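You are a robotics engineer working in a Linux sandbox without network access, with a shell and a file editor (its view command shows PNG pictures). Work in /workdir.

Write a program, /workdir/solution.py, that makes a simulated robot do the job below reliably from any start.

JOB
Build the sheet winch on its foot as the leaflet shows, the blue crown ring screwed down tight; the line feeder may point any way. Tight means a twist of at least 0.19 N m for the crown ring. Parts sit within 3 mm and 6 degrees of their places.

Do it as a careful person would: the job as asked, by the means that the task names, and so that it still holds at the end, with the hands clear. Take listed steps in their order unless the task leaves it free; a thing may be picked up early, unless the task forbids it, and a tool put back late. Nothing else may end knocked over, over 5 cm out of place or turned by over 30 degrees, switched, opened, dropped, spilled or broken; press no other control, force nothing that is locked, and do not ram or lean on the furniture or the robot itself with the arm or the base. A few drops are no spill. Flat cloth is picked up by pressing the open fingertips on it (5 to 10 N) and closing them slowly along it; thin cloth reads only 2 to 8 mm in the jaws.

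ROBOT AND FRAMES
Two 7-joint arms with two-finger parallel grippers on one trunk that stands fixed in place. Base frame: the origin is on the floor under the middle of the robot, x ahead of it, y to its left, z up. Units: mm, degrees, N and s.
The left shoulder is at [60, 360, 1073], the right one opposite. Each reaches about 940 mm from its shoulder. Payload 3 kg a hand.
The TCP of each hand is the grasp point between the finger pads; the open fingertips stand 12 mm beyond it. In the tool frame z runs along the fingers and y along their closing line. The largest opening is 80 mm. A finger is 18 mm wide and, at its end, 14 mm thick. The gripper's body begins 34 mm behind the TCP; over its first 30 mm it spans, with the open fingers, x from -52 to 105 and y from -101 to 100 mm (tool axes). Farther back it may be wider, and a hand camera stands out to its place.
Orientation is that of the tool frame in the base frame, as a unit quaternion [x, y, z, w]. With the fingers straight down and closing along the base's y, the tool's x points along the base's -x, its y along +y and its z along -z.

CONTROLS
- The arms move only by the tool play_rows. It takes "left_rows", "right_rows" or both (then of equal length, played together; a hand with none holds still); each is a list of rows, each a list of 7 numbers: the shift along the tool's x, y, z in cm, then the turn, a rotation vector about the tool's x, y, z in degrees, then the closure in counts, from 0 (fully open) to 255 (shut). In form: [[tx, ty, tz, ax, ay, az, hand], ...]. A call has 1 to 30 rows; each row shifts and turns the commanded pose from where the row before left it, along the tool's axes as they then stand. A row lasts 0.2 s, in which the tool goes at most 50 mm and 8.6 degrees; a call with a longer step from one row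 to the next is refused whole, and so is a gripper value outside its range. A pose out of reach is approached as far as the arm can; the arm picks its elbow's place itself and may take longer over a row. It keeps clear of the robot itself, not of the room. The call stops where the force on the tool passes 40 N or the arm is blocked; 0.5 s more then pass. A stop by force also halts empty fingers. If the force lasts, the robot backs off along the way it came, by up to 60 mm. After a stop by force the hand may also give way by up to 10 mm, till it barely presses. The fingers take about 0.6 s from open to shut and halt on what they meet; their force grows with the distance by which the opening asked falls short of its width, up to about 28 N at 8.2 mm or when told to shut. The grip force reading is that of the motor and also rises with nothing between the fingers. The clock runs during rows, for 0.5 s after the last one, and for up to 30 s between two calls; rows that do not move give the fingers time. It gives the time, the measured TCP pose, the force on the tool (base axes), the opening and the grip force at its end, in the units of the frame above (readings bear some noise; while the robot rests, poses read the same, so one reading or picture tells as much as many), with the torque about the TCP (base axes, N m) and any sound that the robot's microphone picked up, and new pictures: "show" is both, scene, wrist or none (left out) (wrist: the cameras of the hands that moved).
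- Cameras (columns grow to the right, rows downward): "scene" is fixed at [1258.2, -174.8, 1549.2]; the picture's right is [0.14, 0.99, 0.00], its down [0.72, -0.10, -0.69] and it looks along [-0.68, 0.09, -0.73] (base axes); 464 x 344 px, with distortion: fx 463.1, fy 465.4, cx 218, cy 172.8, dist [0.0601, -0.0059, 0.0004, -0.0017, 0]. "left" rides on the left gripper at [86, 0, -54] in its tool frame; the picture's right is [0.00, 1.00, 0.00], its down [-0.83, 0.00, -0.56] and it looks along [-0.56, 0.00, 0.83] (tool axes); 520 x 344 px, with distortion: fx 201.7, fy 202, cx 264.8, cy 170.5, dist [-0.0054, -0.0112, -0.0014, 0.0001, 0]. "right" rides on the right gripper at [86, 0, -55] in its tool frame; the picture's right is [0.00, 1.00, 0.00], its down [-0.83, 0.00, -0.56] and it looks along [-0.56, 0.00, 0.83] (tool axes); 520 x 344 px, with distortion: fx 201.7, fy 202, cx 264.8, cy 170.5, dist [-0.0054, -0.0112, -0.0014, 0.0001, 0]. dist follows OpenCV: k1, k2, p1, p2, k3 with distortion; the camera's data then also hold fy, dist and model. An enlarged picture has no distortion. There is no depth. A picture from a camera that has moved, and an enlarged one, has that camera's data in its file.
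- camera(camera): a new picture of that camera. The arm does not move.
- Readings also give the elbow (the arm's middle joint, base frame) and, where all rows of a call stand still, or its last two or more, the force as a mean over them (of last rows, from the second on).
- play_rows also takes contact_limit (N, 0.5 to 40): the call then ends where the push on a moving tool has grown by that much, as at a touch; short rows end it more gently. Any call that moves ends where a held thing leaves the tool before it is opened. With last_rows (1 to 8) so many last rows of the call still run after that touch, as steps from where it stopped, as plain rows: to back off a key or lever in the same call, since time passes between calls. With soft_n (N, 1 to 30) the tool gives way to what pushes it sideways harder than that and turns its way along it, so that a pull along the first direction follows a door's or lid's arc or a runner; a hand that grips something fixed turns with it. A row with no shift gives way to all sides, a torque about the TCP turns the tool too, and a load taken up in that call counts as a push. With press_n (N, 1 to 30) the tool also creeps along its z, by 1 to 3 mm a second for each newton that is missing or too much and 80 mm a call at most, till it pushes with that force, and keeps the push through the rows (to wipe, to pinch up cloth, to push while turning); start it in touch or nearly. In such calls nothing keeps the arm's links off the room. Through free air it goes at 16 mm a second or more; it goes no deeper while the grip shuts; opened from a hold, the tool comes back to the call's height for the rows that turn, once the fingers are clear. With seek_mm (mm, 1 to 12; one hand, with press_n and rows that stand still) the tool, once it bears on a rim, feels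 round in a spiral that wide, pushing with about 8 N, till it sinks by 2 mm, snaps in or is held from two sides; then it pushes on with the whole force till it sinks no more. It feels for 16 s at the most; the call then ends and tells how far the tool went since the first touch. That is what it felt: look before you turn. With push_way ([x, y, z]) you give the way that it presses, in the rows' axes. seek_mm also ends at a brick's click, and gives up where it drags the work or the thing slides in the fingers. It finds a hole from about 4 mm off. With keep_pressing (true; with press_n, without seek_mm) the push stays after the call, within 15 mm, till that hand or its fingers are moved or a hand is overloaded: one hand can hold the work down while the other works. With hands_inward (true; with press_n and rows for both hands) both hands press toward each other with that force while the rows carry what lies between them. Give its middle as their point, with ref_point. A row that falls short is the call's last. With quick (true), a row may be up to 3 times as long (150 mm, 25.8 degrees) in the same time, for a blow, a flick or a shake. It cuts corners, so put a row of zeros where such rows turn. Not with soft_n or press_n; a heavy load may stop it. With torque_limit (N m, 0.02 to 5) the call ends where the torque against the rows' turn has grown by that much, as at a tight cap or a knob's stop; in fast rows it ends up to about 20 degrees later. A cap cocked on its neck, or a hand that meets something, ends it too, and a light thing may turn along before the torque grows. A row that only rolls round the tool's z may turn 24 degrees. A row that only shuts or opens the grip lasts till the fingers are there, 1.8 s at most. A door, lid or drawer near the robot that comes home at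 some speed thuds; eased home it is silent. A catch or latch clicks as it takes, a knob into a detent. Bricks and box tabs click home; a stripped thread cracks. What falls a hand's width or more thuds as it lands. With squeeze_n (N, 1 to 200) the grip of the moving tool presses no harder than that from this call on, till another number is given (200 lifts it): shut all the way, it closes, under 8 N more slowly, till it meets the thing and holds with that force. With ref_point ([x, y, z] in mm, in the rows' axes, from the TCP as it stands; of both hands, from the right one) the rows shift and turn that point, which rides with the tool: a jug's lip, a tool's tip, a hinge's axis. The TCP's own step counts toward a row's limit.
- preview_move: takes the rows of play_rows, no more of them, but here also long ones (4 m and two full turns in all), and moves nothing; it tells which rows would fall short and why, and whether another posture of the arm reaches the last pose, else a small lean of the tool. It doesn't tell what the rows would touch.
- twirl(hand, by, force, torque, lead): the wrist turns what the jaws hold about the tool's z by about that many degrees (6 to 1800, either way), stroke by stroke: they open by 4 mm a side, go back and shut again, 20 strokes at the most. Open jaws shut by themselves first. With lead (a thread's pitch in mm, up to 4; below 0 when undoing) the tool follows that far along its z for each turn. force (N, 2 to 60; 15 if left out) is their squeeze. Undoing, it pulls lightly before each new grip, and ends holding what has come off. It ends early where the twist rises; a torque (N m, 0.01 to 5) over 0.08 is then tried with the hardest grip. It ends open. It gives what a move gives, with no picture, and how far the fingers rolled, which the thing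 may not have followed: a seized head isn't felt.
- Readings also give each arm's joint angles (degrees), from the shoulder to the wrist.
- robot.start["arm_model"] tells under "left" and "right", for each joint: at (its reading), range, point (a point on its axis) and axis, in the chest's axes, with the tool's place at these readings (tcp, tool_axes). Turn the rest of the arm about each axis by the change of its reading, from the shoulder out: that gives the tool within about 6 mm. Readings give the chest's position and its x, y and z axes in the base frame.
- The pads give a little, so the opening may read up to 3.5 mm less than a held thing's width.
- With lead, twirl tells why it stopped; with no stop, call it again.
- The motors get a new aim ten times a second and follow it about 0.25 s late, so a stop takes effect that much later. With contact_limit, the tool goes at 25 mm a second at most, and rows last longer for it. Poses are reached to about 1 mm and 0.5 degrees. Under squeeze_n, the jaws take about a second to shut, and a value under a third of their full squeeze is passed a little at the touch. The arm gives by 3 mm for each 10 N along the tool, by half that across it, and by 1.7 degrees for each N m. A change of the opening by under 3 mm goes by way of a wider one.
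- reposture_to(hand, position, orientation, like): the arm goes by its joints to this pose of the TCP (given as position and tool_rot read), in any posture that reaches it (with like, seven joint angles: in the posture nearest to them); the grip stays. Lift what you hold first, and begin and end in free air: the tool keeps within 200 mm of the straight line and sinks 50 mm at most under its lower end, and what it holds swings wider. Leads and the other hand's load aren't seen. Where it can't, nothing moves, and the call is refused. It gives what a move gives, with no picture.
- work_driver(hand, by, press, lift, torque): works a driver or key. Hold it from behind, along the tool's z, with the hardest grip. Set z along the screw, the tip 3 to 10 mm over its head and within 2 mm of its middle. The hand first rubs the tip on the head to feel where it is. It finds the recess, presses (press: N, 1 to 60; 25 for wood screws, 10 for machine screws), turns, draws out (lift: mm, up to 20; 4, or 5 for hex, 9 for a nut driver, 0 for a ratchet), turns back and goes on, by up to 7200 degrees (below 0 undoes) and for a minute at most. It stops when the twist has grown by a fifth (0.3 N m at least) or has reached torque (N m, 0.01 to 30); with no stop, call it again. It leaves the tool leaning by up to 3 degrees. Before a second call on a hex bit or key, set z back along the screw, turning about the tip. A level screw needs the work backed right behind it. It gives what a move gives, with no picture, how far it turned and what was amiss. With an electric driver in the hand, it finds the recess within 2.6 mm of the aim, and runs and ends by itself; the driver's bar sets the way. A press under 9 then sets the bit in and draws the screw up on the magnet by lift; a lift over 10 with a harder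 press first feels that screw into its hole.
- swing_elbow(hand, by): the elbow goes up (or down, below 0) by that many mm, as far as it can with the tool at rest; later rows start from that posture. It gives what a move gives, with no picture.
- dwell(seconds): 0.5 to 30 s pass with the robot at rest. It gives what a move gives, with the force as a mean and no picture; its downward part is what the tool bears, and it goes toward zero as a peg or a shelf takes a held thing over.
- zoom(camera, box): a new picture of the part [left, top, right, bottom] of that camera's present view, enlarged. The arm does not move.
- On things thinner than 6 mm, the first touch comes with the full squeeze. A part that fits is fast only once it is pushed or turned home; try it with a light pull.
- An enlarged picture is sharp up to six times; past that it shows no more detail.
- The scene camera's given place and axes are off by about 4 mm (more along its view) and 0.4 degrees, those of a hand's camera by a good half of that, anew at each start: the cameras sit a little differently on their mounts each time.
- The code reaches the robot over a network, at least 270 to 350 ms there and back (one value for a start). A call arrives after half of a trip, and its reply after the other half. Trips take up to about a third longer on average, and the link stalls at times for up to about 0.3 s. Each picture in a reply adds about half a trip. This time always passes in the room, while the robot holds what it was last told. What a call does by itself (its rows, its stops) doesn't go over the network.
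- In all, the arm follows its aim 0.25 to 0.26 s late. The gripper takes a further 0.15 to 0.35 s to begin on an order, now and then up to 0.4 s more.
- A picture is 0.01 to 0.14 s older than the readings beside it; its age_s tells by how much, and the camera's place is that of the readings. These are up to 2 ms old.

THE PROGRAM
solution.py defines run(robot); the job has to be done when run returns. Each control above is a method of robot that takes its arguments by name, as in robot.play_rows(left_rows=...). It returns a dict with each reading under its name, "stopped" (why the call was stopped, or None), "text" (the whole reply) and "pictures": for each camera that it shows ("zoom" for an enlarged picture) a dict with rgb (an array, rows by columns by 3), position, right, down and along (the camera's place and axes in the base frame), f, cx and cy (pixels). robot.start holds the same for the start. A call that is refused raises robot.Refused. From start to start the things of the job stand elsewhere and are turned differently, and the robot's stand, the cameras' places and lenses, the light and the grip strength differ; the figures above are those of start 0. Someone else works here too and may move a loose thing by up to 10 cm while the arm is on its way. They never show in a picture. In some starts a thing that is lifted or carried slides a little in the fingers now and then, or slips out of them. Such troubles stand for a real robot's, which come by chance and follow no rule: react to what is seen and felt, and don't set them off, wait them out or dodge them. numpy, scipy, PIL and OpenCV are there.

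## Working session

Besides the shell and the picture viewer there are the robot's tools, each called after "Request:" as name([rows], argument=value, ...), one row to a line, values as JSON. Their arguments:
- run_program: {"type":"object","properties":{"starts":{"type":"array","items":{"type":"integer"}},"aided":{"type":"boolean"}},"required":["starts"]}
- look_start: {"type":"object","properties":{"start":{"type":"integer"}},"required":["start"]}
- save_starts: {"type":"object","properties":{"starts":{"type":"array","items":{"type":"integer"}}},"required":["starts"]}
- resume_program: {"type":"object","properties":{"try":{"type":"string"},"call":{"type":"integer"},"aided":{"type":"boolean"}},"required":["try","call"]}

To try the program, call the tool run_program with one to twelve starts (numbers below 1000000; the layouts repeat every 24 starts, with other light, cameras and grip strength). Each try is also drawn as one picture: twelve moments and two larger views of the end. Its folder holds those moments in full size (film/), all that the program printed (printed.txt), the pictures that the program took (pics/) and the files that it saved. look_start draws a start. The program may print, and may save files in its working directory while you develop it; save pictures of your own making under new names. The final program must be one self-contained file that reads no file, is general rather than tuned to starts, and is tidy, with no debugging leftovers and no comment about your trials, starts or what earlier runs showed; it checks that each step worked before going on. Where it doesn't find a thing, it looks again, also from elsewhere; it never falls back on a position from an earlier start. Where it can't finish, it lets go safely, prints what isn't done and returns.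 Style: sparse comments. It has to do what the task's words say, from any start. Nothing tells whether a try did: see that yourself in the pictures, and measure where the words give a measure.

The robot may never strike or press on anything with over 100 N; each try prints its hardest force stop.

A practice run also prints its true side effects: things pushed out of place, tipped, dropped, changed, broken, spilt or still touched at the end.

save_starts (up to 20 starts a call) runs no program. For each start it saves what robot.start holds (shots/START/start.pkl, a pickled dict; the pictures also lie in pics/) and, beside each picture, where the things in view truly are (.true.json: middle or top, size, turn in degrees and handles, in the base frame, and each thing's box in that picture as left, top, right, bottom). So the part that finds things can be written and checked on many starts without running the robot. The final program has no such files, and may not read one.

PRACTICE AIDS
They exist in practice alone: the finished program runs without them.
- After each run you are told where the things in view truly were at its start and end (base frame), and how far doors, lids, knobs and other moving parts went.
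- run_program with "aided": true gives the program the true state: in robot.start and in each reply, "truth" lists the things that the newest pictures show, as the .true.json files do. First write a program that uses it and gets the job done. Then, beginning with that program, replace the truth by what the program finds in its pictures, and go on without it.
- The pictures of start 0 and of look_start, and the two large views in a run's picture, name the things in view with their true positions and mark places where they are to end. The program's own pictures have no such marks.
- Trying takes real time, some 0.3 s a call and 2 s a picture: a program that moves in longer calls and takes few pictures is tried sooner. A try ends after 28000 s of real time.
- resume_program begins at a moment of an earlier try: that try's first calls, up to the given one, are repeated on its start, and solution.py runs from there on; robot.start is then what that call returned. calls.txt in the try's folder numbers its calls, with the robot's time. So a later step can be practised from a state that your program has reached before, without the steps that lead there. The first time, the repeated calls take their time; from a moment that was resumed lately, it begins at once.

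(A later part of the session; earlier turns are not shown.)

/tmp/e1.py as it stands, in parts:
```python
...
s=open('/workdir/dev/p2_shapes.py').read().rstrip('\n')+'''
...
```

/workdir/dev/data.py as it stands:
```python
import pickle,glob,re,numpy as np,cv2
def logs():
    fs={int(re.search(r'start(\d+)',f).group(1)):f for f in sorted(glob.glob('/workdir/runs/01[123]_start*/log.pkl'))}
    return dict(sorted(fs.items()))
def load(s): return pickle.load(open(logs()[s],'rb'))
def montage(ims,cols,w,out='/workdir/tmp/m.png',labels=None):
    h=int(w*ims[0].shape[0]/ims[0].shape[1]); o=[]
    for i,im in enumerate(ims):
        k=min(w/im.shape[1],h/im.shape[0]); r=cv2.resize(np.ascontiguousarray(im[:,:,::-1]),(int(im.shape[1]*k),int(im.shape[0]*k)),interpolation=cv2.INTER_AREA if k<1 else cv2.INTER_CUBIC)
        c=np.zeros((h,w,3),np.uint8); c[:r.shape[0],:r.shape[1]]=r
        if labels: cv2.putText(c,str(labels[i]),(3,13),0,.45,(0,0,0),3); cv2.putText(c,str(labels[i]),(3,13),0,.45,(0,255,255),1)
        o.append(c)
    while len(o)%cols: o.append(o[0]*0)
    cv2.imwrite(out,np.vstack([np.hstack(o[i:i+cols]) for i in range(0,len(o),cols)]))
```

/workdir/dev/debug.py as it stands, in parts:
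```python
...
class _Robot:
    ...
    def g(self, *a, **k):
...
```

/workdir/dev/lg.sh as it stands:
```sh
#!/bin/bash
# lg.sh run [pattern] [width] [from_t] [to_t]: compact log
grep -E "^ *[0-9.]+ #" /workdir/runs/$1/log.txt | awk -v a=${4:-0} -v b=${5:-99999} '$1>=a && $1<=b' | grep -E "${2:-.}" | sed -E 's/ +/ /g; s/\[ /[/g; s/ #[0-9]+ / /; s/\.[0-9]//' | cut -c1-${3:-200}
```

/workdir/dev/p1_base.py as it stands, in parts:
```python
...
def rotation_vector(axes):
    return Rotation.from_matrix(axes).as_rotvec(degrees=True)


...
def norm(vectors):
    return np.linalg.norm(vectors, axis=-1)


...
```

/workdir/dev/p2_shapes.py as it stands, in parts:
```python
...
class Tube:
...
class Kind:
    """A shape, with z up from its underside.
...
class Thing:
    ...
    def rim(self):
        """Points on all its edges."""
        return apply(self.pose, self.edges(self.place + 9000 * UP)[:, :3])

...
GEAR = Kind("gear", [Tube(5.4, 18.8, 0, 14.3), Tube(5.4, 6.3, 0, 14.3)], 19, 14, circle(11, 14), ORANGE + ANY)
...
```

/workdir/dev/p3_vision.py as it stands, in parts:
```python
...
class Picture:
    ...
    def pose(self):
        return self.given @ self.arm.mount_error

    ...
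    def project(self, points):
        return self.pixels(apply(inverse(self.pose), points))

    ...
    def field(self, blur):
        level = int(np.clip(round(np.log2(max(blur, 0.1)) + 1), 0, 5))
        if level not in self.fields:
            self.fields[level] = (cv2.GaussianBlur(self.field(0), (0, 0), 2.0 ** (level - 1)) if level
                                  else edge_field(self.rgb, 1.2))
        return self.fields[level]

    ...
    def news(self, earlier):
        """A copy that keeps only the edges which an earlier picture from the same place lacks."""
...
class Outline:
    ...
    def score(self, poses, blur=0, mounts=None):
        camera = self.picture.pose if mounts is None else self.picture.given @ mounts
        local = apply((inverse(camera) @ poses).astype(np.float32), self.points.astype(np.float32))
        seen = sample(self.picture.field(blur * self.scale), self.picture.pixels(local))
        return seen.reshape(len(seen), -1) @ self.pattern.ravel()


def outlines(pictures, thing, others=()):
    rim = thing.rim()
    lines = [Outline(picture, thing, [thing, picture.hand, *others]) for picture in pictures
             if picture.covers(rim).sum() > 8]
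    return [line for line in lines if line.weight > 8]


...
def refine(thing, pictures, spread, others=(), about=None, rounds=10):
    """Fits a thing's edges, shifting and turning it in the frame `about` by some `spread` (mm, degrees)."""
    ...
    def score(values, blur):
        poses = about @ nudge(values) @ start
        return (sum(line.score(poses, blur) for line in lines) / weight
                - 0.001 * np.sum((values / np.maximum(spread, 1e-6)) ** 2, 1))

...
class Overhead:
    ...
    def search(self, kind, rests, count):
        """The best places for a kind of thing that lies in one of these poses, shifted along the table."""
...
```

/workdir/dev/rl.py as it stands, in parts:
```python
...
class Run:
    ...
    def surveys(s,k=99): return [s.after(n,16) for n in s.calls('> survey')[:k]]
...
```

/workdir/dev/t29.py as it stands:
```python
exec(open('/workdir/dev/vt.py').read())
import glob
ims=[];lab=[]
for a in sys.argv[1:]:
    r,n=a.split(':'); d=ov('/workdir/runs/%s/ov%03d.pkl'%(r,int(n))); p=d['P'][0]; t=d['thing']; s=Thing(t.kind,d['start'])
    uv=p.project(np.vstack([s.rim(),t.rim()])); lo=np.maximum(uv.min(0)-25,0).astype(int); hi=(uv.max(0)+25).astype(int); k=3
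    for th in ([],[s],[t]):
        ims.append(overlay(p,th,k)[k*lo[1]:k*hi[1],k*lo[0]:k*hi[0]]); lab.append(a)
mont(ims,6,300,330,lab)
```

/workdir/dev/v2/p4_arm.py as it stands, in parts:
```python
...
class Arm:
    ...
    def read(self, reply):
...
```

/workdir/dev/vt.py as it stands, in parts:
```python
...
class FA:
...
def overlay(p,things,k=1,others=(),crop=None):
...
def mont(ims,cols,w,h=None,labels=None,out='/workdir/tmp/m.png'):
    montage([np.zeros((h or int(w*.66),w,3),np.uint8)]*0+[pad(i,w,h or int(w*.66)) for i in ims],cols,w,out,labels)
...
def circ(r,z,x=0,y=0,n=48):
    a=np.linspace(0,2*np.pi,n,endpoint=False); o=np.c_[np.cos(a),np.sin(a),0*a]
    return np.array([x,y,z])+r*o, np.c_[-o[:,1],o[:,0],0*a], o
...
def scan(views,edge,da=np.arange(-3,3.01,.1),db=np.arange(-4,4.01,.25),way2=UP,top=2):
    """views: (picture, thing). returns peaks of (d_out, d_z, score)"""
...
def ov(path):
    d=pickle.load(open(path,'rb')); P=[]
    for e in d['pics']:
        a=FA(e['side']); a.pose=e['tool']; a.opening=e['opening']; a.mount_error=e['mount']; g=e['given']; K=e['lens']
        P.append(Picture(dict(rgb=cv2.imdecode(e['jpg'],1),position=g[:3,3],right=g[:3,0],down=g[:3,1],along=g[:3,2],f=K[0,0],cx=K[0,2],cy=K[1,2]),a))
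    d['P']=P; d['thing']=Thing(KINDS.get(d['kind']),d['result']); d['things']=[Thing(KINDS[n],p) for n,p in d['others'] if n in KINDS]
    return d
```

```bash
cd /workdir; for r in 2 4; do echo == $r; bash dev/lg.sh 022_start$r 'hunt|newness|FAULT|!!|> (take|set_as|make|study)|< seated' 210 | head -24; done
```

```text
== 2
 82 > study line feeder@[335.5 -92.8 732.2] tilt20 m0.46 
 115 > take gear pin@[728.3 -43.8 725. ] tilt0 m0.47, pick(right w10 play10 [724.2 -39.2 751.9][132. 0. 20.] c3) 
 139 FAULT gear pin 0.3 [690.9 -12.3 907. ]
 146 !! advance Trouble('injected drop') truth: pin[781, -41, 730] t90 feed[339, -107, 730] t20
 160 < seated False cpu1
 188 newness [778.5 -46. 737. ] 0.54
 208 hunt ov008 gear pin [778.5 -46. 737. ] -> gear pin@[778.9 -27.5 729.9] tilt90 m0.46 [779.9 -41.1 729.9] cpu14 truth: pin[781, -41, 730] t90 feed[339, -107, 730] t20
 208 newness [604.5 -82. 737. ] 0.27
 234 hunt ov009 gear pin [604.5 -82. 737. ] -> None None cpu16 truth: pin[781, -41, 730] t90 feed[339, -107, 730] t20
 234 newness [718.5 350. 737. ] 0.27
 266 hunt ov010 gear pin [718.5 350. 737. ] -> None None cpu13 truth: pin[781, -41, 730] t90 feed[339, -107, 730] t20
 266 newness [634.5 32. 795. ] 0.24
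 291 hunt ov011 gear pin [610.5 62. 737. ] -> None None cpu16 truth: pin[781, -41, 730] t90 feed[339, -107, 730] t20
 291 newness [634.5 32. 795. ] 0.24
 318 hunt ov012 gear pin [724.5 392. 737. ] -> None None cpu11 truth: pin[781, -41, 730] t90 feed[339, -107, 730] t20
 318 newness [634.5 32. 795. ] 0.24
 338 hunt ov013 gear pin [604.5 392. 737. ] -> None None cpu13 truth: pin[781, -41, 730] t90 feed[339, -107, 730] t20
 338 > study gear pin@[941.8 -457.5 725. ] tilt0 m0.28 
 365 > study gear pin@[965.1 -441.2 725. ] tilt0 m0.28 
 377 > study gear pin@[344.9 -449.5 725. ] tilt0 m0.29 
 422 > study gear pin@[334.6 -201.7 725. ] tilt0 m0.43 
 444 > study gear pin@[254.6 -201.3 725. ] tilt0 m0.36 
 460 > study gear pin@[258.1 202.5 725. ] tilt0 m0.28 
 526 > study gear pin@[968.8 -26.1 725. ] tilt0 m0.28 
== 4
 78 > study line feeder@[641.7 229.8 731.9] tilt19 m0.44 
 115 > take gear pin@[480.5 -11.6 725. ] tilt0 m0.54, pick(left w10 play10 [474.7 -9.7 751.9][162. -0. 20.] c2) 
 139 FAULT gear pin 0.7 [569. 31.6 907. ]
 147 !! advance Trouble('injected drop') truth: pin[583, -63, 730] t90 feed[643, 215, 730] t20
 163 < seated False cpu2
 189 newness [578.9 -58.4 737. ] 0.59
 208 hunt ov008 gear pin [578.9 -58.4 737. ] -> gear pin@[582.7 -77.1 729.9] tilt90 m0.49 [582.1 -63.4 729.9] cpu15 truth: pin[583, -63, 730] t90 feed[643, 215, 730] t20
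 208 newness [632.9 67.6 823. ] 0.28
 240 hunt ov009 gear pin [614.9 -76.4 737. ] -> gear pin@[581.4 -50. 729.9] tilt90 m0.45 [581.9 -63.7 729.9] cpu19 truth: pin[583, -63, 730] t90 feed[643, 215, 730] t20
 240 newness [632.9 67.6 823. ] 0.28
 276 hunt ov010 gear pin [692.9 127.6 737. ] -> gear pin@[683.2 127. 757.8] tilt58 m0.20 [674.4 119.6 765.1] cpu21 truth: pin[583, -63, 730] t90 feed[643, 215, 730] t20
 276 newness [632.9 67.6 823. ] 0.28
 312 hunt ov011 gear pin [596.9 355.6 737. ] -> None None cpu12 truth: pin[583, -63, 730] t90 feed[643, 215, 730] t20
 312 newness [632.9 67.6 823. ] 0.28
 334 hunt ov012 gear pin [722.9 379.6 737. ] -> None None cpu11 truth: pin[583, -63, 730] t90 feed[643, 215, 730] t20
 334 newness [632.9 67.6 823. ] 0.28
 365 hunt ov013 gear pin [728.9 337.6 737. ] -> None None cpu12 truth: pin[583, -63, 730] t90 feed[643, 215, 730] t20
 365 > study gear pin@[940. -457.1 725. ] tilt0 m0.30 
 391 > study gear pin@[963.4 -441.2 725. ] tilt0 m0.29 
 402 > study gear pin@[898.3 -407.2 725. ] tilt0 m0.22 
 414 > study gear pin@[346.3 -448.9 725. ] tilt0 m0.26 
 459 > study gear pin@[335.6 -201.8 725. ] tilt0 m0.49 
 480 > study gear pin@[254.4 -200.9 725. ] tilt0 m0.47 
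 495 > study gear pin@[258.5 202.4 725. ] tilt0 m0.25 
```

```bash
cd /workdir; cat >> dev/vt.py <<'E'
def hv(path):
    d=ov(path); N=[]
    for e in d['news']:
        a=FA(e['side']); a.opening=e['opening']; a.mount_error=e['mount']; g=e['given']; K=e['lens']
        p=Picture(dict(rgb=cv2.imdecode(e['jpg'],1),position=g[:3,3],right=g[:3,0],down=g[:3,1],along=g[:3,2],f=K[0,0],cx=K[0,2],cy=K[1,2]),a); p.fields={0:e['field'].astype(np.float32)}; N.append(p)
    d['N']=N; return d
def around(p,t,show=True,k=3,m=20,others=()):
    uv=p.project(t.rim()); lo=np.maximum(uv.min(0)-m,0).astype(int); hi=(uv.max(0)+m).astype(int)
    return overlay(p,[t]*show,k,others)[k*lo[1]:k*hi[1],k*lo[0]:k*hi[0]]
E
cat > dev/t32.py <<'E'
exec(open('/workdir/dev/vt.py').read())
ims=[];lab=[]
for a in sys.argv[1:]:
    r,n=a.split(':'); d=hv('/workdir/runs/%s/ov%03d.pkl'%(r,int(n))); t=d['thing']
    for p in d['P']:
        L=outlines([p],t,d['things']); s=L[0].score(t.pose[None])[0]/L[0].weight if L else -1
        ims+=[around(p,t,False),around(p,t,True,others=d['things'])]; lab+=[a,'%.2f'%s]
    ims+=[np.zeros((9,9,3),np.uint8)]*(-len(ims)%6); lab+=['']*(len(ims)-len(lab))
    print(a,[round(float(l.score(t.pose[None])[0]/l.weight),2) for l in outlines(d['N'],t,d['things'])])
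mont(ims,6,300,230,lab)
E
for r in 3 5 11 15; do bash dev/lg.sh 022_start$r 'hunt' 200 | grep -v None | cut -c1-190 | head -7; done; python dev/t32.py 022_start2:8 022_start4:8 022_start4:10
```

```text
 206 hunt ov008 gear pin [586.7 32.3 737. ] -> gear pin@[571.7 36.5 751.9] tilt90 m0.81 [584.1 30.6 751.9] cpu15 truth: pin[585, 30, 752] t90 feed[440, 96, 730] t20
 194 hunt ov005 gear pin [570.1 259.2 737. ] -> gear pin@[579.3 272.3 729.9] tilt90 m0.46 [569.8 262.4 729.9] cpu15 truth: pin[570, 262, 730] t90 feed[620, -8, 740] t180
 226 hunt ov006 gear pin [732.1 -412.8 737. ] -> gear pin@[751.3 -429.7 729.1] tilt67 m0.35 [742.7 -420.4 734.4] cpu12 truth: pin[570, 262, 730] t90 feed[620, -8, 740] t180
 253 hunt ov007 gear pin [702.1 -352.8 737. ] -> gear pin@[686.9 -327.1 729.7] tilt82 m0.65 [692.3 -339.6 731.7] cpu15 truth: pin[570, 262, 730] t90 feed[620, -8, 740] t180
 365 hunt ov011 gear pin [570.1 259.2 737. ] -> gear pin@[579. 272.1 729.9] tilt90 m0.50 [569.6 262.1 729.9] cpu14 truth: pin[570, 262, 730] t90 feed[620, -8, 740] t180
 393 hunt ov012 gear pin [570.1 103.2 737. ] -> gear pin@[569.9 98.5 725. ] tilt0 m1.00 [569.9 98.5 738.7] cpu15 truth: pin[570, 262, 730] t90 feed[620, -8, 740] t180
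 543 hunt ov018 gear pin [606.1 211.2 737. ] -> gear pin@[597.5 201.7 729.9] tilt90 m0.54 [606.6 212. 729.9] cpu17 truth: pin[606, 211, 730] t90 feed[620, -8, 740] t180
 943 hunt ov043 bearing spacer [798.1 157.2 737. ] -> bearing spacer@[803.8 142.2 725. ] tilt0 m1.39 [803.8 142.2 730. ] cpu34 truth: feed[620, -8, 740] t180
 195 hunt ov005 gear pin [454.9 -129.3 737. ] -> gear pin@[446.2 -139.2 729.9] tilt90 m0.43 [457.4 -131.3 729.9] cpu18 truth: pin[457, -132, 730] t90 feed[473, 141, 730] t20
 355 hunt ov010 gear pin [724.9 -111.3 737. ] -> gear pin@[704.6 -96.7 761.5] tilt52 m0.22 [704.6 -85.9 769.9] cpu15 truth: pin[457, -132, 730] t90 feed[473, 141, 730] t20
 762 hunt ov055 gear pin [454.9 -129.3 737. ] -> gear pin@[466.5 -124.1 729.8] tilt84 m0.51 [455.5 -132.1 731.1] cpu18 truth: pin[456, -131, 730] t90 feed[450, -91, 730] t20
 878 hunt ov060 gear pin [556.9 -15.3 737. ] -> gear pin@[565.6 -7.4 740.4] tilt90 m0.49 [554.8 -15.9 740.4] cpu15 truth: pin[553, -16, 742] t90 feed[450, -91, 730] t20
 906 hunt ov061 gear pin [424.9 -105.3 737. ] -> gear pin@[428. -79.8 735.2] tilt83 m0.54 [441.4 -77.3 736.9] cpu17 truth: pin[553, -16, 742] t90 feed[450, -91, 730] t20
1049 hunt ov069 gear pin [556.9 -15.3 737. ] -> gear pin@[543.9 -24.4 740.4] tilt90 m0.51 [554.7 -16. 740.4] cpu15 truth: pin[553, -16, 742] t90 feed[392, 90, 730] t20
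1458 hunt ov113 roller cage [436.9 206.7 737. ] -> roller cage@[441.1 214.5 745.5] tilt89 m0.82 [430.5 211.5 745.6] cpu48 truth: cage[431, 211, 745] t90 feed[392, 90, 730] t20
 291 hunt ov017 gear pin [713.9 -191.7 737. ] -> gear pin@[710.6 -212.5 729.9] tilt90 m0.60 [714.7 -199.4 729.9] cpu18 truth: pin[715, -198, 730] t90 feed[649, 179, 730] t20
 661 hunt ov050 roller cage [707.9 66.3 737. ] -> roller cage@[730.7 71. 737.5] tilt0 m0.78 [730.7 70.9 748.5] cpu47 truth: pin[750, 26, 751] t176 pin[750, -48, 751] t4 feed[649, 179, 730] t
1025 hunt ov078 line feeder [689.9 54.3 737. ] -> line feeder@[706.8 61.7 744.9] tilt19 m0.69 [721.4 61.5 753. ] cpu53 truth: pin[750, 26, 751] t176 pin[750, -48, 751] t4 feed[721, 64, 742] 
022_start2:8 [0.13, 0.14]
022_start4:8 [0.15, 0.13]
022_start4:10 [-0.0, 0.0, 0.0, 0.02, -0.0]
```

View /workdir/tmp/m.png

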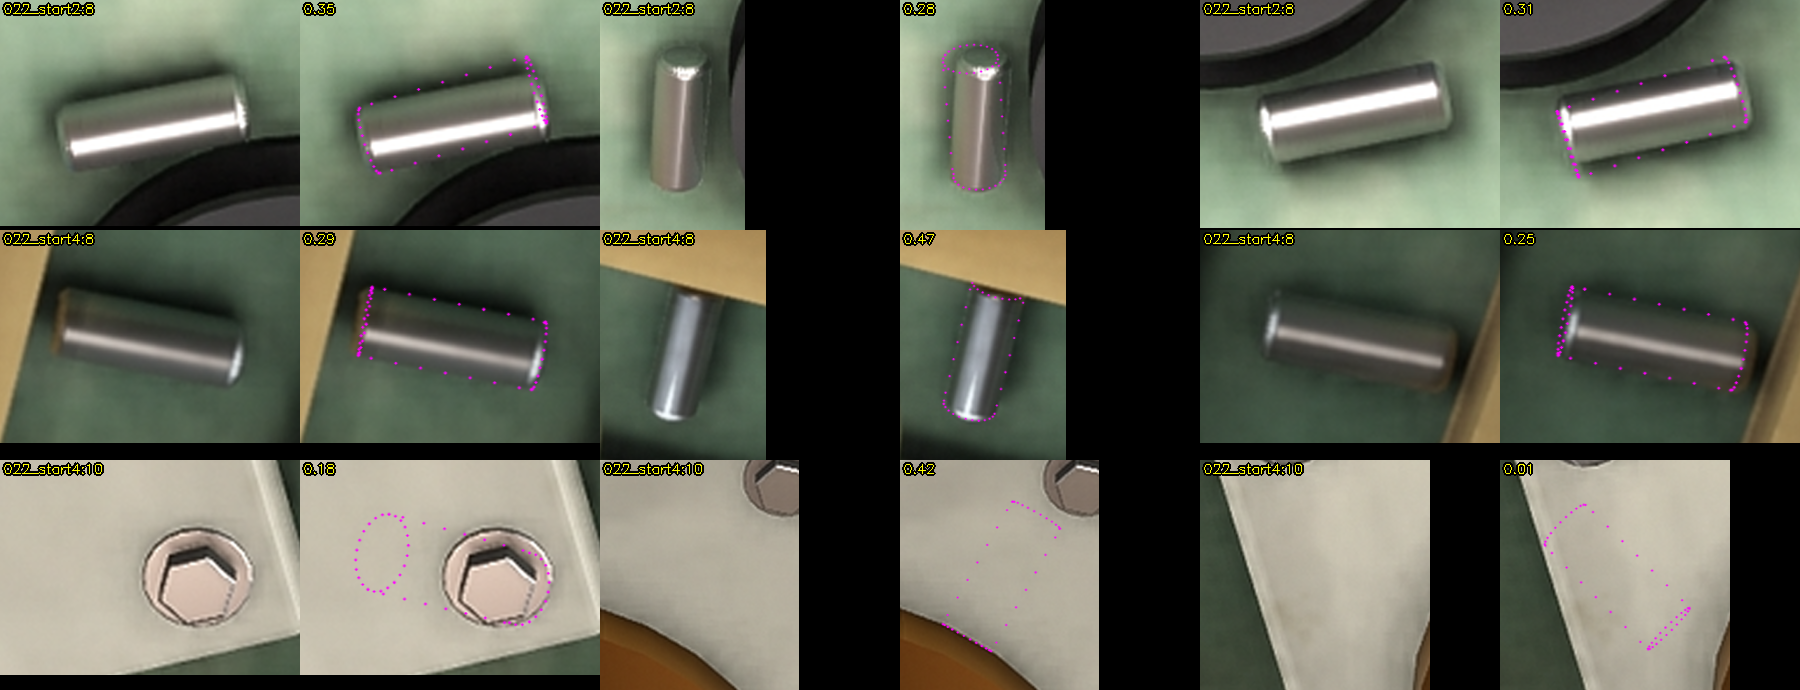

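```bash
cd /workdir; cat > dev/t27.py <<'E'
exec(open('/workdir/dev/rl.py').read())
def tile(L): return [np.hstack([np.vstack(L[i:i+2]),np.vstack(L[i+2:i+4])]) for i in range(0,16,4)]
out=[]
for name in sys.argv[1:]:
    R=Run(name); S=R.surveys(2); a,b=S; d=[];ims=[]
    for i,q in enumerate(b):
        p=min(a,key=lambda p:norm(p.pose[:3,3]-q.pose[:3,3])+np.abs(p.lens-q.lens).sum())
        if i%4==0: print((p.pose-q.pose)[:3,3].round(1),rotation_vector(p.pose[:3,:3].T@q.pose[:3,:3]).round(1),end=' ')
        n=norm(q.news(p).field(0)); im=(q.rgb*.5).astype(np.uint8); im[...,0]=np.maximum(im[...,0],(np.clip(n*1.5,0,1)*255).astype(np.uint8)); d.append(im)
    out+=tile(d); print()
mont(out,4,480,320)
E
python dev/t27.py 022_start2 022_start5 022_start4
```

```text
[ 0.9 -0.6 -0.1] [-0.1 -0.3 -0.1] [-0.5  0.8 -0.1] [ 0.  -0.   0.1] [ 0.3  0.1 -0.2] [-0.   0.2  0.2] [-0.2  0.5  0.8] [-0.1 -0.1 -0.2] 
[ 0.1 -0.6  0. ] [-0.   0.  -0.1] [-0.2  0.4  0.8] [-0.  -0.1 -0.1] [-0.  -0.3  1. ] [ 0.  -0.   0.5] [-0.2 -0.9  0.1] [-0.4  0.3 -0.1] 
[ 0.7 -0.1  0.7] [-0.2  0.2 -0.2] [-0.1  0.4 -0.8] [ 0.  -0.1 -0.1] [-0.7 -0.6 -0.3] [-0.2  0.2 -0. ] [-1.3 -0.7  0.4] [-0.3 -0.3 -0.2] 
```

View /workdir/tmp/m.png

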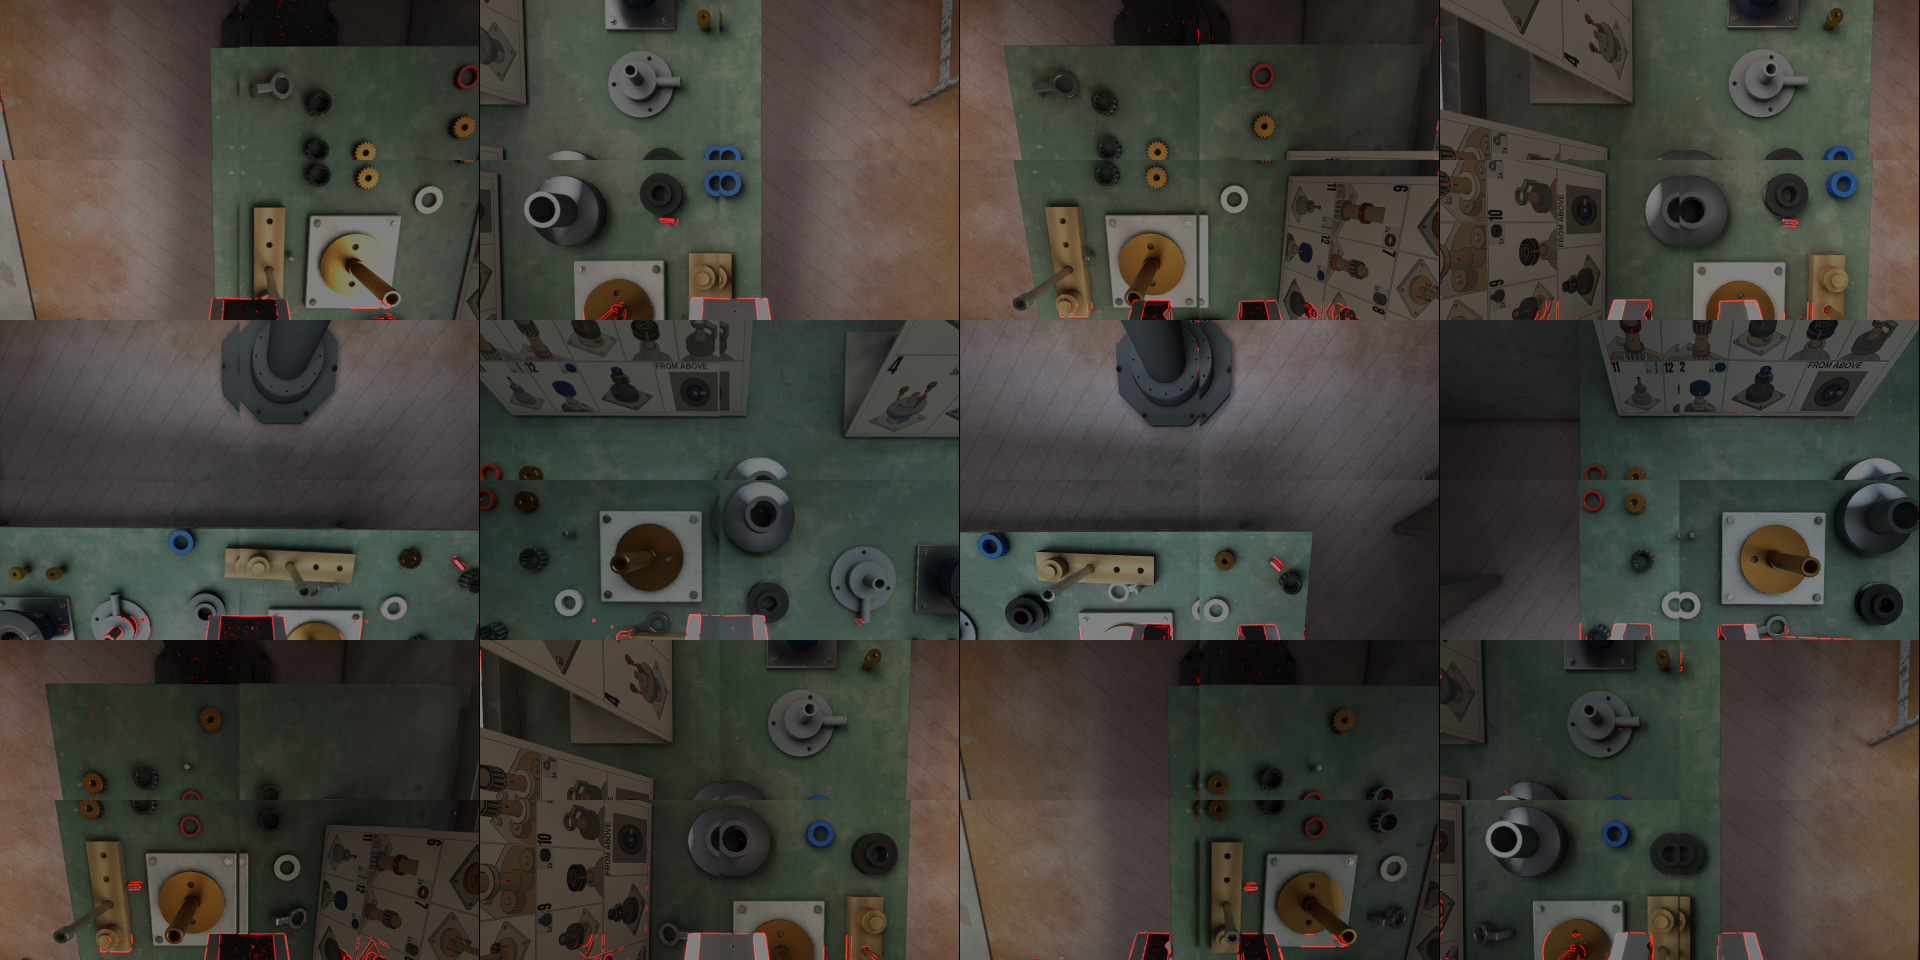

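```bash
cd /workdir; bash dev/lg.sh 022_start5 'hunt|FAULT|!!|> (take|set_as|make|study|seated|lower)|< (seated|lower)|ov.*gear@|seek|REFUSED' 200 560 860 | cut -c1-200; echo; bash dev/lg.sh 022_start11 'FAULT|!!|seated|shaft' 200 1690 1904 | head
```

```text
 592 > lower left, [750.3 27.1 737. ][144. 0. -180.], 10, 0.00 
 597 < lower True cpu0
 600 > seated gear pin@[750.3 27.1 737. ] tilt0 m0.00 
 605 < seated True cpu1
 605 > take gear@[559.3 164. 725. ] tilt0 m0.44, pick(right w37 play10 [564.5 164. 740.9][0. 0. 10.] c1) 
 624 ~ ov023 gear@[560.1 163.3 725. ] tilt0 m0.41 moved [0.8 -0.7 0. ]
 633 FAULT gear 0.8 [713.2 23.8 900. ]
 643 !! advance Trouble('injected drop') truth: feed[620, -8, 740] t180
 644 > seated gear@[750.1 -47.8 747. ] tilt0 m0.00 
 648 ~ ov024 gear@[750.4 -47.8 749.5] tilt0 m0.17 moved [0.2 0. 2.5]
 653 ~ ov025 gear@[750.1 -47.6 748.8] tilt0 m0.26 moved [-0.1 0.3 1.8]
 653 < seated True cpu1
 682 > take gear@[851.5 221.8 725. ] tilt0 m0.40, pick(left w37 play10 [846.4 221.8 740.9][-180. 0. 10.] c1) 
 696 ~ ov026 gear@[852.2 222.4 725. ] tilt0 m0.31 moved [0.7 0.6 0. ]
 708 REFUSED reposture_to it found no way there; nothing moved
 714 !! hover Trouble('the left arm fell short') truth: feed[620, -8, 740] t180
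 721 ~ ov027 gear@[589.6 109.6 755.2] tilt1 m0.40 moved [-0.7 0.3 0.7]
 721 ~ ov028 gear@[589.4 109.8 755.4] tilt1 m0.40 moved [-0.9 0.5 0.9]
 728 > seated gear@[750.3 27.1 747. ] tilt0 m0.00 
 732 ~ ov029 gear@[750.6 27. 748.9] tilt0 m0.13 moved [0.4 -0.1 1.9]
 737 ~ ov030 gear@[750.5 27.4 748.6] tilt0 m0.29 moved [0.2 0.2 1.6]
 737 < seated True cpu1
 765 > take thrust ring@[662.6 147.5 725. ] tilt0 m0.72, pick(right w50 play10 [661.3 147.5 740.4][-180. 0. 10.] c1) 
 794 > lower right, [750.1 -10.8 766. ][-174. 0. 180.], 107.20, 65.20 
 800 < lower True cpu0
 804 > seated thrust ring@[750.1 -10.8 766. ] tilt0 m0.00 
 808 < seated True cpu1
 808 > take roller cage@[746.9 207.2 725. ] tilt0 m0.48, pick(left w40 play10 [748.1 207.2 744.4][0. 0. 10.] c1) 
 838 > lower left, [750.3 -9.9 774. ][66. 0. 180.], 99.20, 53.20 
 845 < lower True cpu0
 848 > seated roller cage@[750.3 -9.9 774. ] tilt0 m0.00 
 851 < seated True cpu1
 851 > take bearing spacer@[855.6 300. 725. ] tilt0 m0.60, pick(left w37 play10 [854.5 303.3 741.9][108. 0. 30.] c4) 

1693 !! advance Trouble('injected drop') truth: shaf[602, -156, 750] t90
1695 > seated drive shaft@[610.9 50.7 747. ] tilt0 m0.00 
1697 ~ ov133 drive shaft@[611.1 50.9 745.2] tilt0 m0.26 moved [0.2 0.2 -1.8]
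1697 < seated True cpu0
1766 > seated crown ring@[610.9 50.7 870. ] tilt0 m0.00 
1768 < seated True cpu0
1870 > seated crown ring@[610.9 50.7 866. ] tilt0 m0.00, crown ring@[610.9 50.7 870. ] tilt0 m0.00 
1872 < seated True cpu0
```

```bash
cd /workdir; cat > dev/t33.py <<'E'
import glob,re,collections,numpy as np
R=collections.defaultdict(list)
for r in sorted(glob.glob('/workdir/runs/02[1-9]*_start*')):
    L=open(r+'/log.txt').read().split('\n')
    for i,l in enumerate(L):
        m=re.search(r'> seated (.*?)@',l)
        if m:
            rec=any('> recover' in x for x in L[max(i-12,0):i]) and not any('> survey' in x for x in L[max(i-12,0):i]); ms=[]
            for x in L[i+1:i+12]:
                if '< seated' in x: break
                k=re.search(r'ov(\d+).* m([-.0-9]+) moved \[(.*)\]',x)
                if k: ms.append('%.0f/%.0f'%(100*float(k.group(2)),float(k.group(3).split()[2])))
            R[m.group(1),rec].append(','.join(ms))
for k in sorted(R): print(k,' '.join(R[k]))
E
python dev/t33.py; python dev/t29.py 022_start5:25 022_start5:30 022_start11:133 022_start15:$(grep -A3 '> seated gear@' runs/022_start15/log.txt | grep -oE 'ov[0-9]+' | head -1 | cut -c3-)
```

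```text
('bearing spacer', False) 65/-0 71/-1 66/-1 75/-1 58/-1 54/-1 65/-0
('bearing spacer', True) 28/-5,29/-4,29/-5
('crown ring', False) 64/0 72/-0 59/0 70/0 64/0 69/-0 67/0 65/0
('drive shaft', False) 61/0 65/0 71/0
('drive shaft', True) 26/-2
('drum', False) 34/1 53/2 46/0 46/-1 54/1
('gear', False) 46/0 29/-1 36/0 36/-1 41/-1 37/1 34/-1 32/-0 45/-0 36/-1 42/1 33/-1
('gear', True) 17/2,26/2 13/2,29/2
('gear pin', False) 64/-0 52/0 52/0 56/-1 63/1 63/0 69/0 46/1 50/1 52/0 78/-1 56/-0 79/-0 79/-0 79/0 77/-1 79/0 56/-0 48/0
('gear pin', True) 11/-4,9/-3,5/5 18/-4,7/-6,4/6 5/4,11/3,10/-3 5/4,12/3,8/-3 3/3,17/-4,9/-3 17/-4,10/-4,10/2 5/4,15/3,8/-3 7/-2,12/-4,6/-2 11/-3,10/-6,11/-4 9/-4,10/-3,4/-2 6/2,7/-3,10/-3 8/-0,9/-4,9/-2 10/-2,11/-1,8/-1 8/-2,10/-4,20/-2 10/-0,6/-2,10/-2 10/-2,8/-1,11/-2 16/-1,10/-3,10/-1 8/-1,9/-4,9/-1 7/-1,10/-4,8/-1 9/-2,6/-0,8/-1
('line feeder', False) 56/1 49/2 64/1 49/2
('roller cage', False) 56/-0 56/-0 56/-0 55/-1 54/-0 54/0 53/-0 61/-1 59/0 56/0 58/1 54/-0 55/0
('roller cage', True) 8/1,13/1,8/2 10/1,8/2,11/-6 3/-6,17/-4,6/2
('tailing jaw', False) 55/0 54/0 52/1 59/-0 56/0
('thrust ring', False) 69/0 75/0 68/0 72/0 76/1 69/0 62/1
```

View /workdir/tmp/m.png

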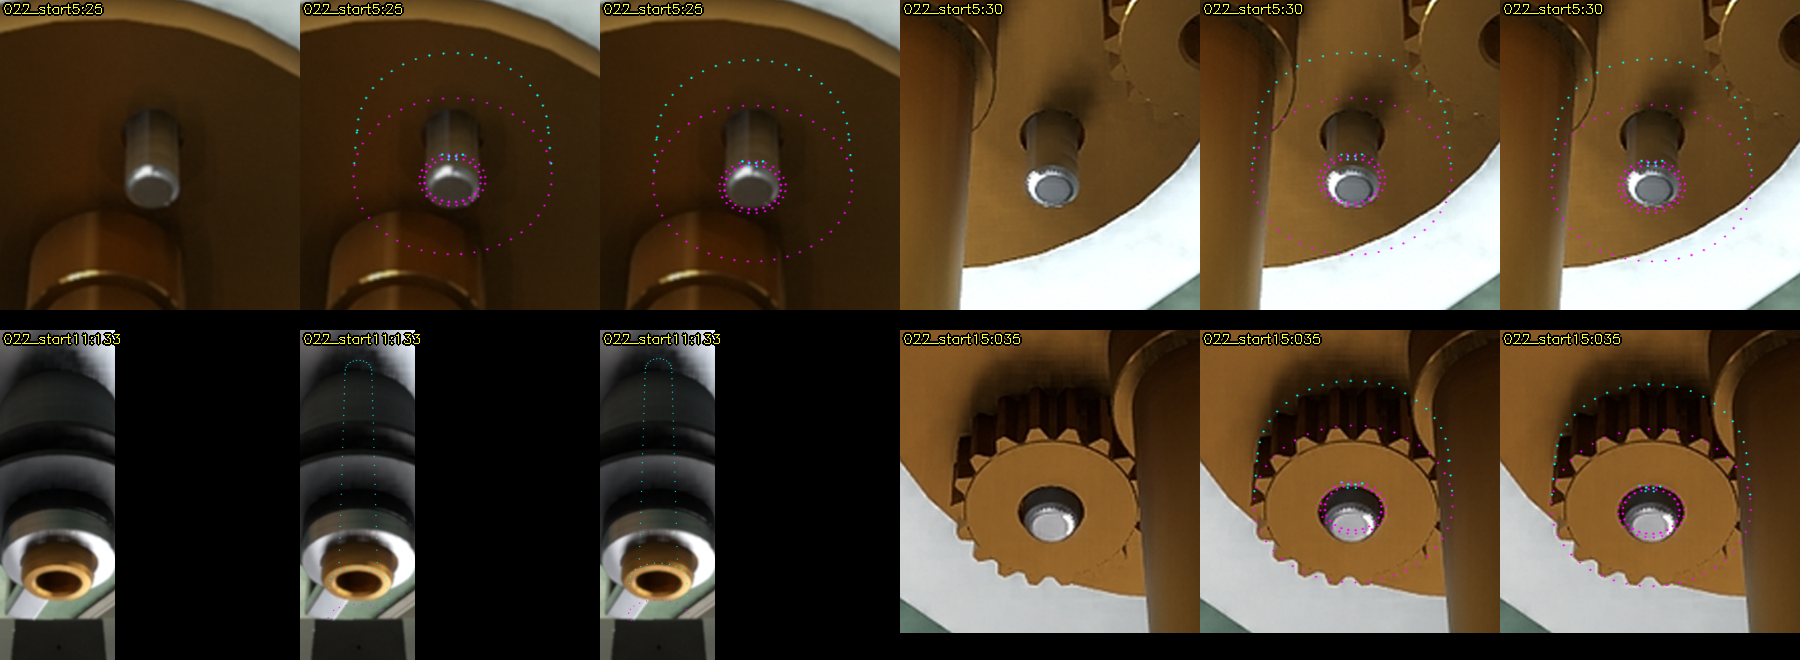

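```bash
cd /workdir; cat > dev/t34.py <<'E'
exec(open('/workdir/dev/vt.py').read())
import glob,os,re
G={'pre':[],'seat':[],'hand':[],'false':[]}
for r in sorted(glob.glob('/workdir/runs/02[12]*_start*')):
    for l in open(r+'/log.txt'):
        m=re.search(r'ov(\d+) gear@',l)
        if m:
            d=ov(r+'/ov%s.pkl'%m.group(1))
            if len(d['P'])!=1: continue
            sp=list(d['spread']); key='pre' if sp[0]==2 else 'seat' if sp[0]==.25 else 'hand'
            if key=='seat' and '022_start5' in r: key='false'
            G[key].append(d)
print({k:len(v) for k,v in G.items()})
V=[(d['P'][0],d['thing']) for d in G['pre']+G['seat']]
for r in (5.4,6.3,15.7,18.8): print(r,scan(V,circ(r,14.3),np.arange(-1.2,1.21,.1),np.arange(-1,1.01,.25),top=3))
for n,sol in {'old':GEAR.solids,'a':[Tube(6,18.8,0,14.3),Tube(0,15.8,14.2,14.3)],'b':[Tube(6,15.8,0,14.3)],'c':[Tube(6,16.2,0,14.3)],'d':[Tube(6,18.8,0,14.3),Tube(6,15.8,0,14.3)],'e':[Tube(0,18.8,0,14.3),Tube(6,15.8,14.2,14.3)]}.items():
    k=Kind('g',sol if n not in 'ae' else [Tube(6,18.8,0,14.3),Tube(15.8,18.8,14.2,14.3)][:1+0]+[Tube(15.8,18.8,14.2,14.3)]*(n=='a')+[Tube(6,15.8,14.2,14.3)]*(n=='e'),19,14); o=[]
    for key,D in G.items():
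        m=np.array([refine(Thing(k,d['start']),d['P'],d['spread'],d['things'],d['about']).match for d in D]); o.append('%s %.2f-%.2f-%.2f'%(key,m.min(),m.mean(),m.max()))
    print(n,o)
E
python dev/t34.py
```

```text
{'pre': 14, 'seat': 12, 'hand': 71, 'false': 4}
5.4 +0.00 -0.25 (0.54) | +0.50 +0.75 (0.52)
6.3 -0.90 -0.25 (0.54) | -0.40 +0.75 (0.52)
15.7 +0.30 +0.75 (0.19) | +0.80 +0.00 (0.17)
18.8 +0.20 +0.00 (0.23)
old ['pre 0.31-0.41-0.48', 'seat 0.29-0.37-0.45', 'hand 0.12-0.25-0.40', 'false 0.13-0.21-0.29']
a ['pre 0.21-0.26-0.30', 'seat 0.20-0.22-0.27', 'hand 0.09-0.19-0.28', 'false 0.01-0.07-0.13']
b ['pre 0.22-0.29-0.40', 'seat 0.29-0.33-0.41', 'hand 0.09-0.24-0.40', 'false 0.09-0.15-0.23']
c ['pre 0.27-0.31-0.40', 'seat 0.25-0.34-0.41', 'hand 0.10-0.24-0.42', 'false 0.09-0.15-0.22']
d ['pre 0.26-0.33-0.42', 'seat 0.28-0.33-0.40', 'hand 0.09-0.23-0.38', 'false 0.06-0.13-0.19']
e ['pre 0.25-0.32-0.43', 'seat 0.28-0.33-0.41', 'hand 0.01-0.23-0.38', 'false 0.07-0.13-0.20']
```

```bash
cd /workdir; bash dev/lg.sh 022_start5 'REFUSED|fell short|> take' 170 | head -20;  awk '$1>=700 && $1<=715' runs/022_start5/joints.txt | cut -c1-150;  awk '$1>=280 && $1<=312' runs/022_start5/joints.txt | cut -c1-150 | tail -8; bash dev/lg.sh 022_start4 'hunt.*m0|!!|< study gear|> (take|make)' 170 600 1100 | head -12
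```

```text
 116 > take gear pin@[554.6 243.2 725. ] tilt0 m0.43, pick(right w10 play10 [549.5 242.1 750.9][-168. 0. 10.] c1) 
 253 > take gear pin@[792.6 137.9 725. ] tilt0 m0.50, pick(left w10 play10 [794.7 142.6 750.9][66. 0. 10.] c2) 
 296 REFUSED reposture_to it found no way there; nothing moved
 299 !! hover Trouble('the left arm fell short') truth: pin[570, 262, 730] t90 feed[620, -8, 740] t180
 393 > take gear pin@[569.9 98.5 725. ] tilt0 m1.00, pick(right w10 play10 [575.1 98.3 750.9][-2. 0. 10.] c1) 
 462 > take gear pin@[579. 272.1 729.9] tilt90 m0.50, pick(left w10 play10 [561.6 253.6 740.5][-133. 0. 50.] c5) 
 543 > take gear pin@[597.5 201.7 729.9] tilt90 m0.54, pick(left w10 play10 [614.3 220.7 740.5][49. 0. 50.] c15) 
 605 > take gear@[559.3 164. 725. ] tilt0 m0.44, pick(right w37 play10 [564.5 164. 740.9][0. 0. 10.] c1) 
 682 > take gear@[851.5 221.8 725. ] tilt0 m0.40, pick(left w37 play10 [846.4 221.8 740.9][-180. 0. 10.] c1) 
 708 REFUSED reposture_to it found no way there; nothing moved
 714 !! hover Trouble('the left arm fell short') truth: feed[620, -8, 740] t180
 765 > take thrust ring@[662.6 147.5 725. ] tilt0 m0.72, pick(right w50 play10 [661.3 147.5 740.4][-180. 0. 10.] c1) 
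 808 > take roller cage@[746.9 207.2 725. ] tilt0 m0.48, pick(left w40 play10 [748.1 207.2 744.4][0. 0. 10.] c1) 
 851 > take bearing spacer@[855.6 300. 725. ] tilt0 m0.60, pick(left w37 play10 [854.5 303.3 741.9][108. 0. 30.] c4) 
 943 > take bearing spacer@[803.8 142.2 725. ] tilt0 m1.39, pick(left w37 play10 [802.6 142.5 740.4][167. 0. 10.] c1) 
1008 > take roller cage@[604.1 290. 725. ] tilt0 m0.44, pick(left w40 play10 [603.9 288.9 744.4][-102. 0. 10.] c1) 
1045 > take drum@[822.4 -188.4 725. ] tilt0 m0.61, pick(right w56 play10 [822.4 -193.8 795.6][-90. 0. 50.] c10) 
1178 > take drum@[640. 190. 725.] tilt0 m0.93, pick(left w56 play10 [634.7 189. 795.6][-169. 0. 50.] c9) 
1340 > take drum@[640.7 189. 725. ] tilt0 m0.90, pick(left w56 play10 [636.6 185.6 795.6][-140. 0. 50.] c9) 
1502 > take drum@[640.7 190.5 725. ] tilt0 m0.96, pick(left w56 play10 [639.2 185.4 795.6][-106. 0. 50.] c9) 
 700.6 #296 l p [847.2 221.8 745.9][180.   0.  10.] [  10.   69.    1.   59.   -4.   42. -168.] [ 380.  304. 1108.] off 3
 701.9 #297 l p [846.1 222.6 739.9][180.   0.  10.] [  10.   70.    1.   59.   -4.   42. -168.] [ 379.  303. 1102.] off 2
 704.1 #298 l p [846.1 222.4 740.2][-180.    0.   10.] [  10.   70.    1.   59.   -4.   42. -167.] [ 379.  303. 1102.] off 2
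 705.8 #299 l p [846.7 222.1 771. ][-180.    0.   10.] [  10.   66.    1.   62.   -4.   43. -167.] [ 376.  304. 1126.] off 2
 708.2 #300 l p [847.5 222.4 926.1][-180.   -0.   10.] [  10.   50.    0.   66.   -3.   54. -168.] [ 352.  308. 1209.] off 2
 713.0 #301 l p [791.5 115.  924.5][-48.   0.  10.] [ 26.  68. -18.  32.  12.  90. -32.] [ 362.  243. 1119.] off -7
 714.3 #302 l p [789.2 115.6 925.2][-45.   0.  10.] [ 26.  67. -18.  34.  12.  90. -29.] [ 360.  243. 1127.] off -9
 292.1 #115 l p [794.6 144.2 750.5][66.  0. 10.] [14. 68.  1. 58. 10. 56. 74.] [ 374.  281. 1118.] off -4
 293.8 #116 l p [794.  145.  780.7][66.  0. 10.] [14. 64.  1. 61. 11. 57. 74.] [ 367.  282. 1141.] off -4
 296.5 #117 l p [793.6 145.5 949.9][66.  0. 10.] [14. 49.  0. 62. 10. 71. 77.] [ 345.  288. 1214.] off -4
 299.8 #118 l p [777.4  84.6 949.3][ 3.  0. 10.] [18. 69.  7. 25. -2. 95. 24.] [ 363.  249. 1114.] off -2
 301.2 #119 l p [777.5  84.5 949.5][ 3.  0. 10.] [18. 69.  7. 25. -2. 95. 24.] [ 363.  249. 1114.] off -2
 306.1 #120 l r [575.4  98.3 900.2][-0.  0. 10.] [ 24.  22.   2. 114.   5.  53.  22.] [ 236.  279. 1336.] off 1
 307.9 #121 l p [576.  100.3 781. ][-0.  0. 10.] [ 25.  35.   1. 113.   6.  40.  20.] [ 287.  251. 1283.] off -3
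 310.7 #123 l p [575.9  96.8 755.7][-0. -0. 10.] [ 26.  39.   1. 111.   6.  39.  21.] [ 297.  247. 1267.] off -1
 631 > take gear pin@[407.2 48.5 725. ] tilt0 m0.50, pick(right w10 play10 [401. 48.5 751.9][-180. 0. 20.] c2) 
 671 > take line feeder@[642.5 229.7 733.2] tilt19 m0.62, pick(left w42 play10 [642.5 232.1 744.4][91. -0. 9.] c3) 
 721 !! advance Trouble('the gear pin is not in sight') truth: pin[583, -63, 730] t90 feed[408, 109, 730] t20
 783 hunt ov064 gear pin [578.9 -58.4 737. ] -> gear pin@[583.1 -77.4 729.9] tilt90 m0.48 [582.4 -63.7 729.9] cpu14 truth: pin[583, -63, 730] t90 feed[408, 109, 730] t20
 914 hunt ov068 gear pin [608.9 61.6 737. ] -> gear pin@[589. 39.5 744.3] tilt48 m0.77 [580.5 45.1 753.5] cpu17 truth: pin[583, -63, 730] t90 feed[408, 109, 730] t20
 914 > make_way gear pin@[589. 39.5 744.3] tilt48 m0.77 
 914 !! make_way Trouble('no grip suits the gear pin') truth: pin[583, -63, 730] t90 feed[408, 109, 730] t20
 975 > make_way gear pin@[589. 39.5 744.3] tilt48 m0.77 
 975 !! make_way Trouble('no grip suits the gear pin') truth: pin[583, -63, 730] t90 feed[408, 109, 730] t20
1013 > make_way gear pin@[589. 39.5 744.3] tilt48 m0.77 
1013 !! make_way Trouble('no grip suits the gear pin') truth: pin[583, -63, 730] t90 feed[408, 109, 730] t20
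1062 > make_way gear pin@[589. 39.5 744.3] tilt48 m0.77 
```

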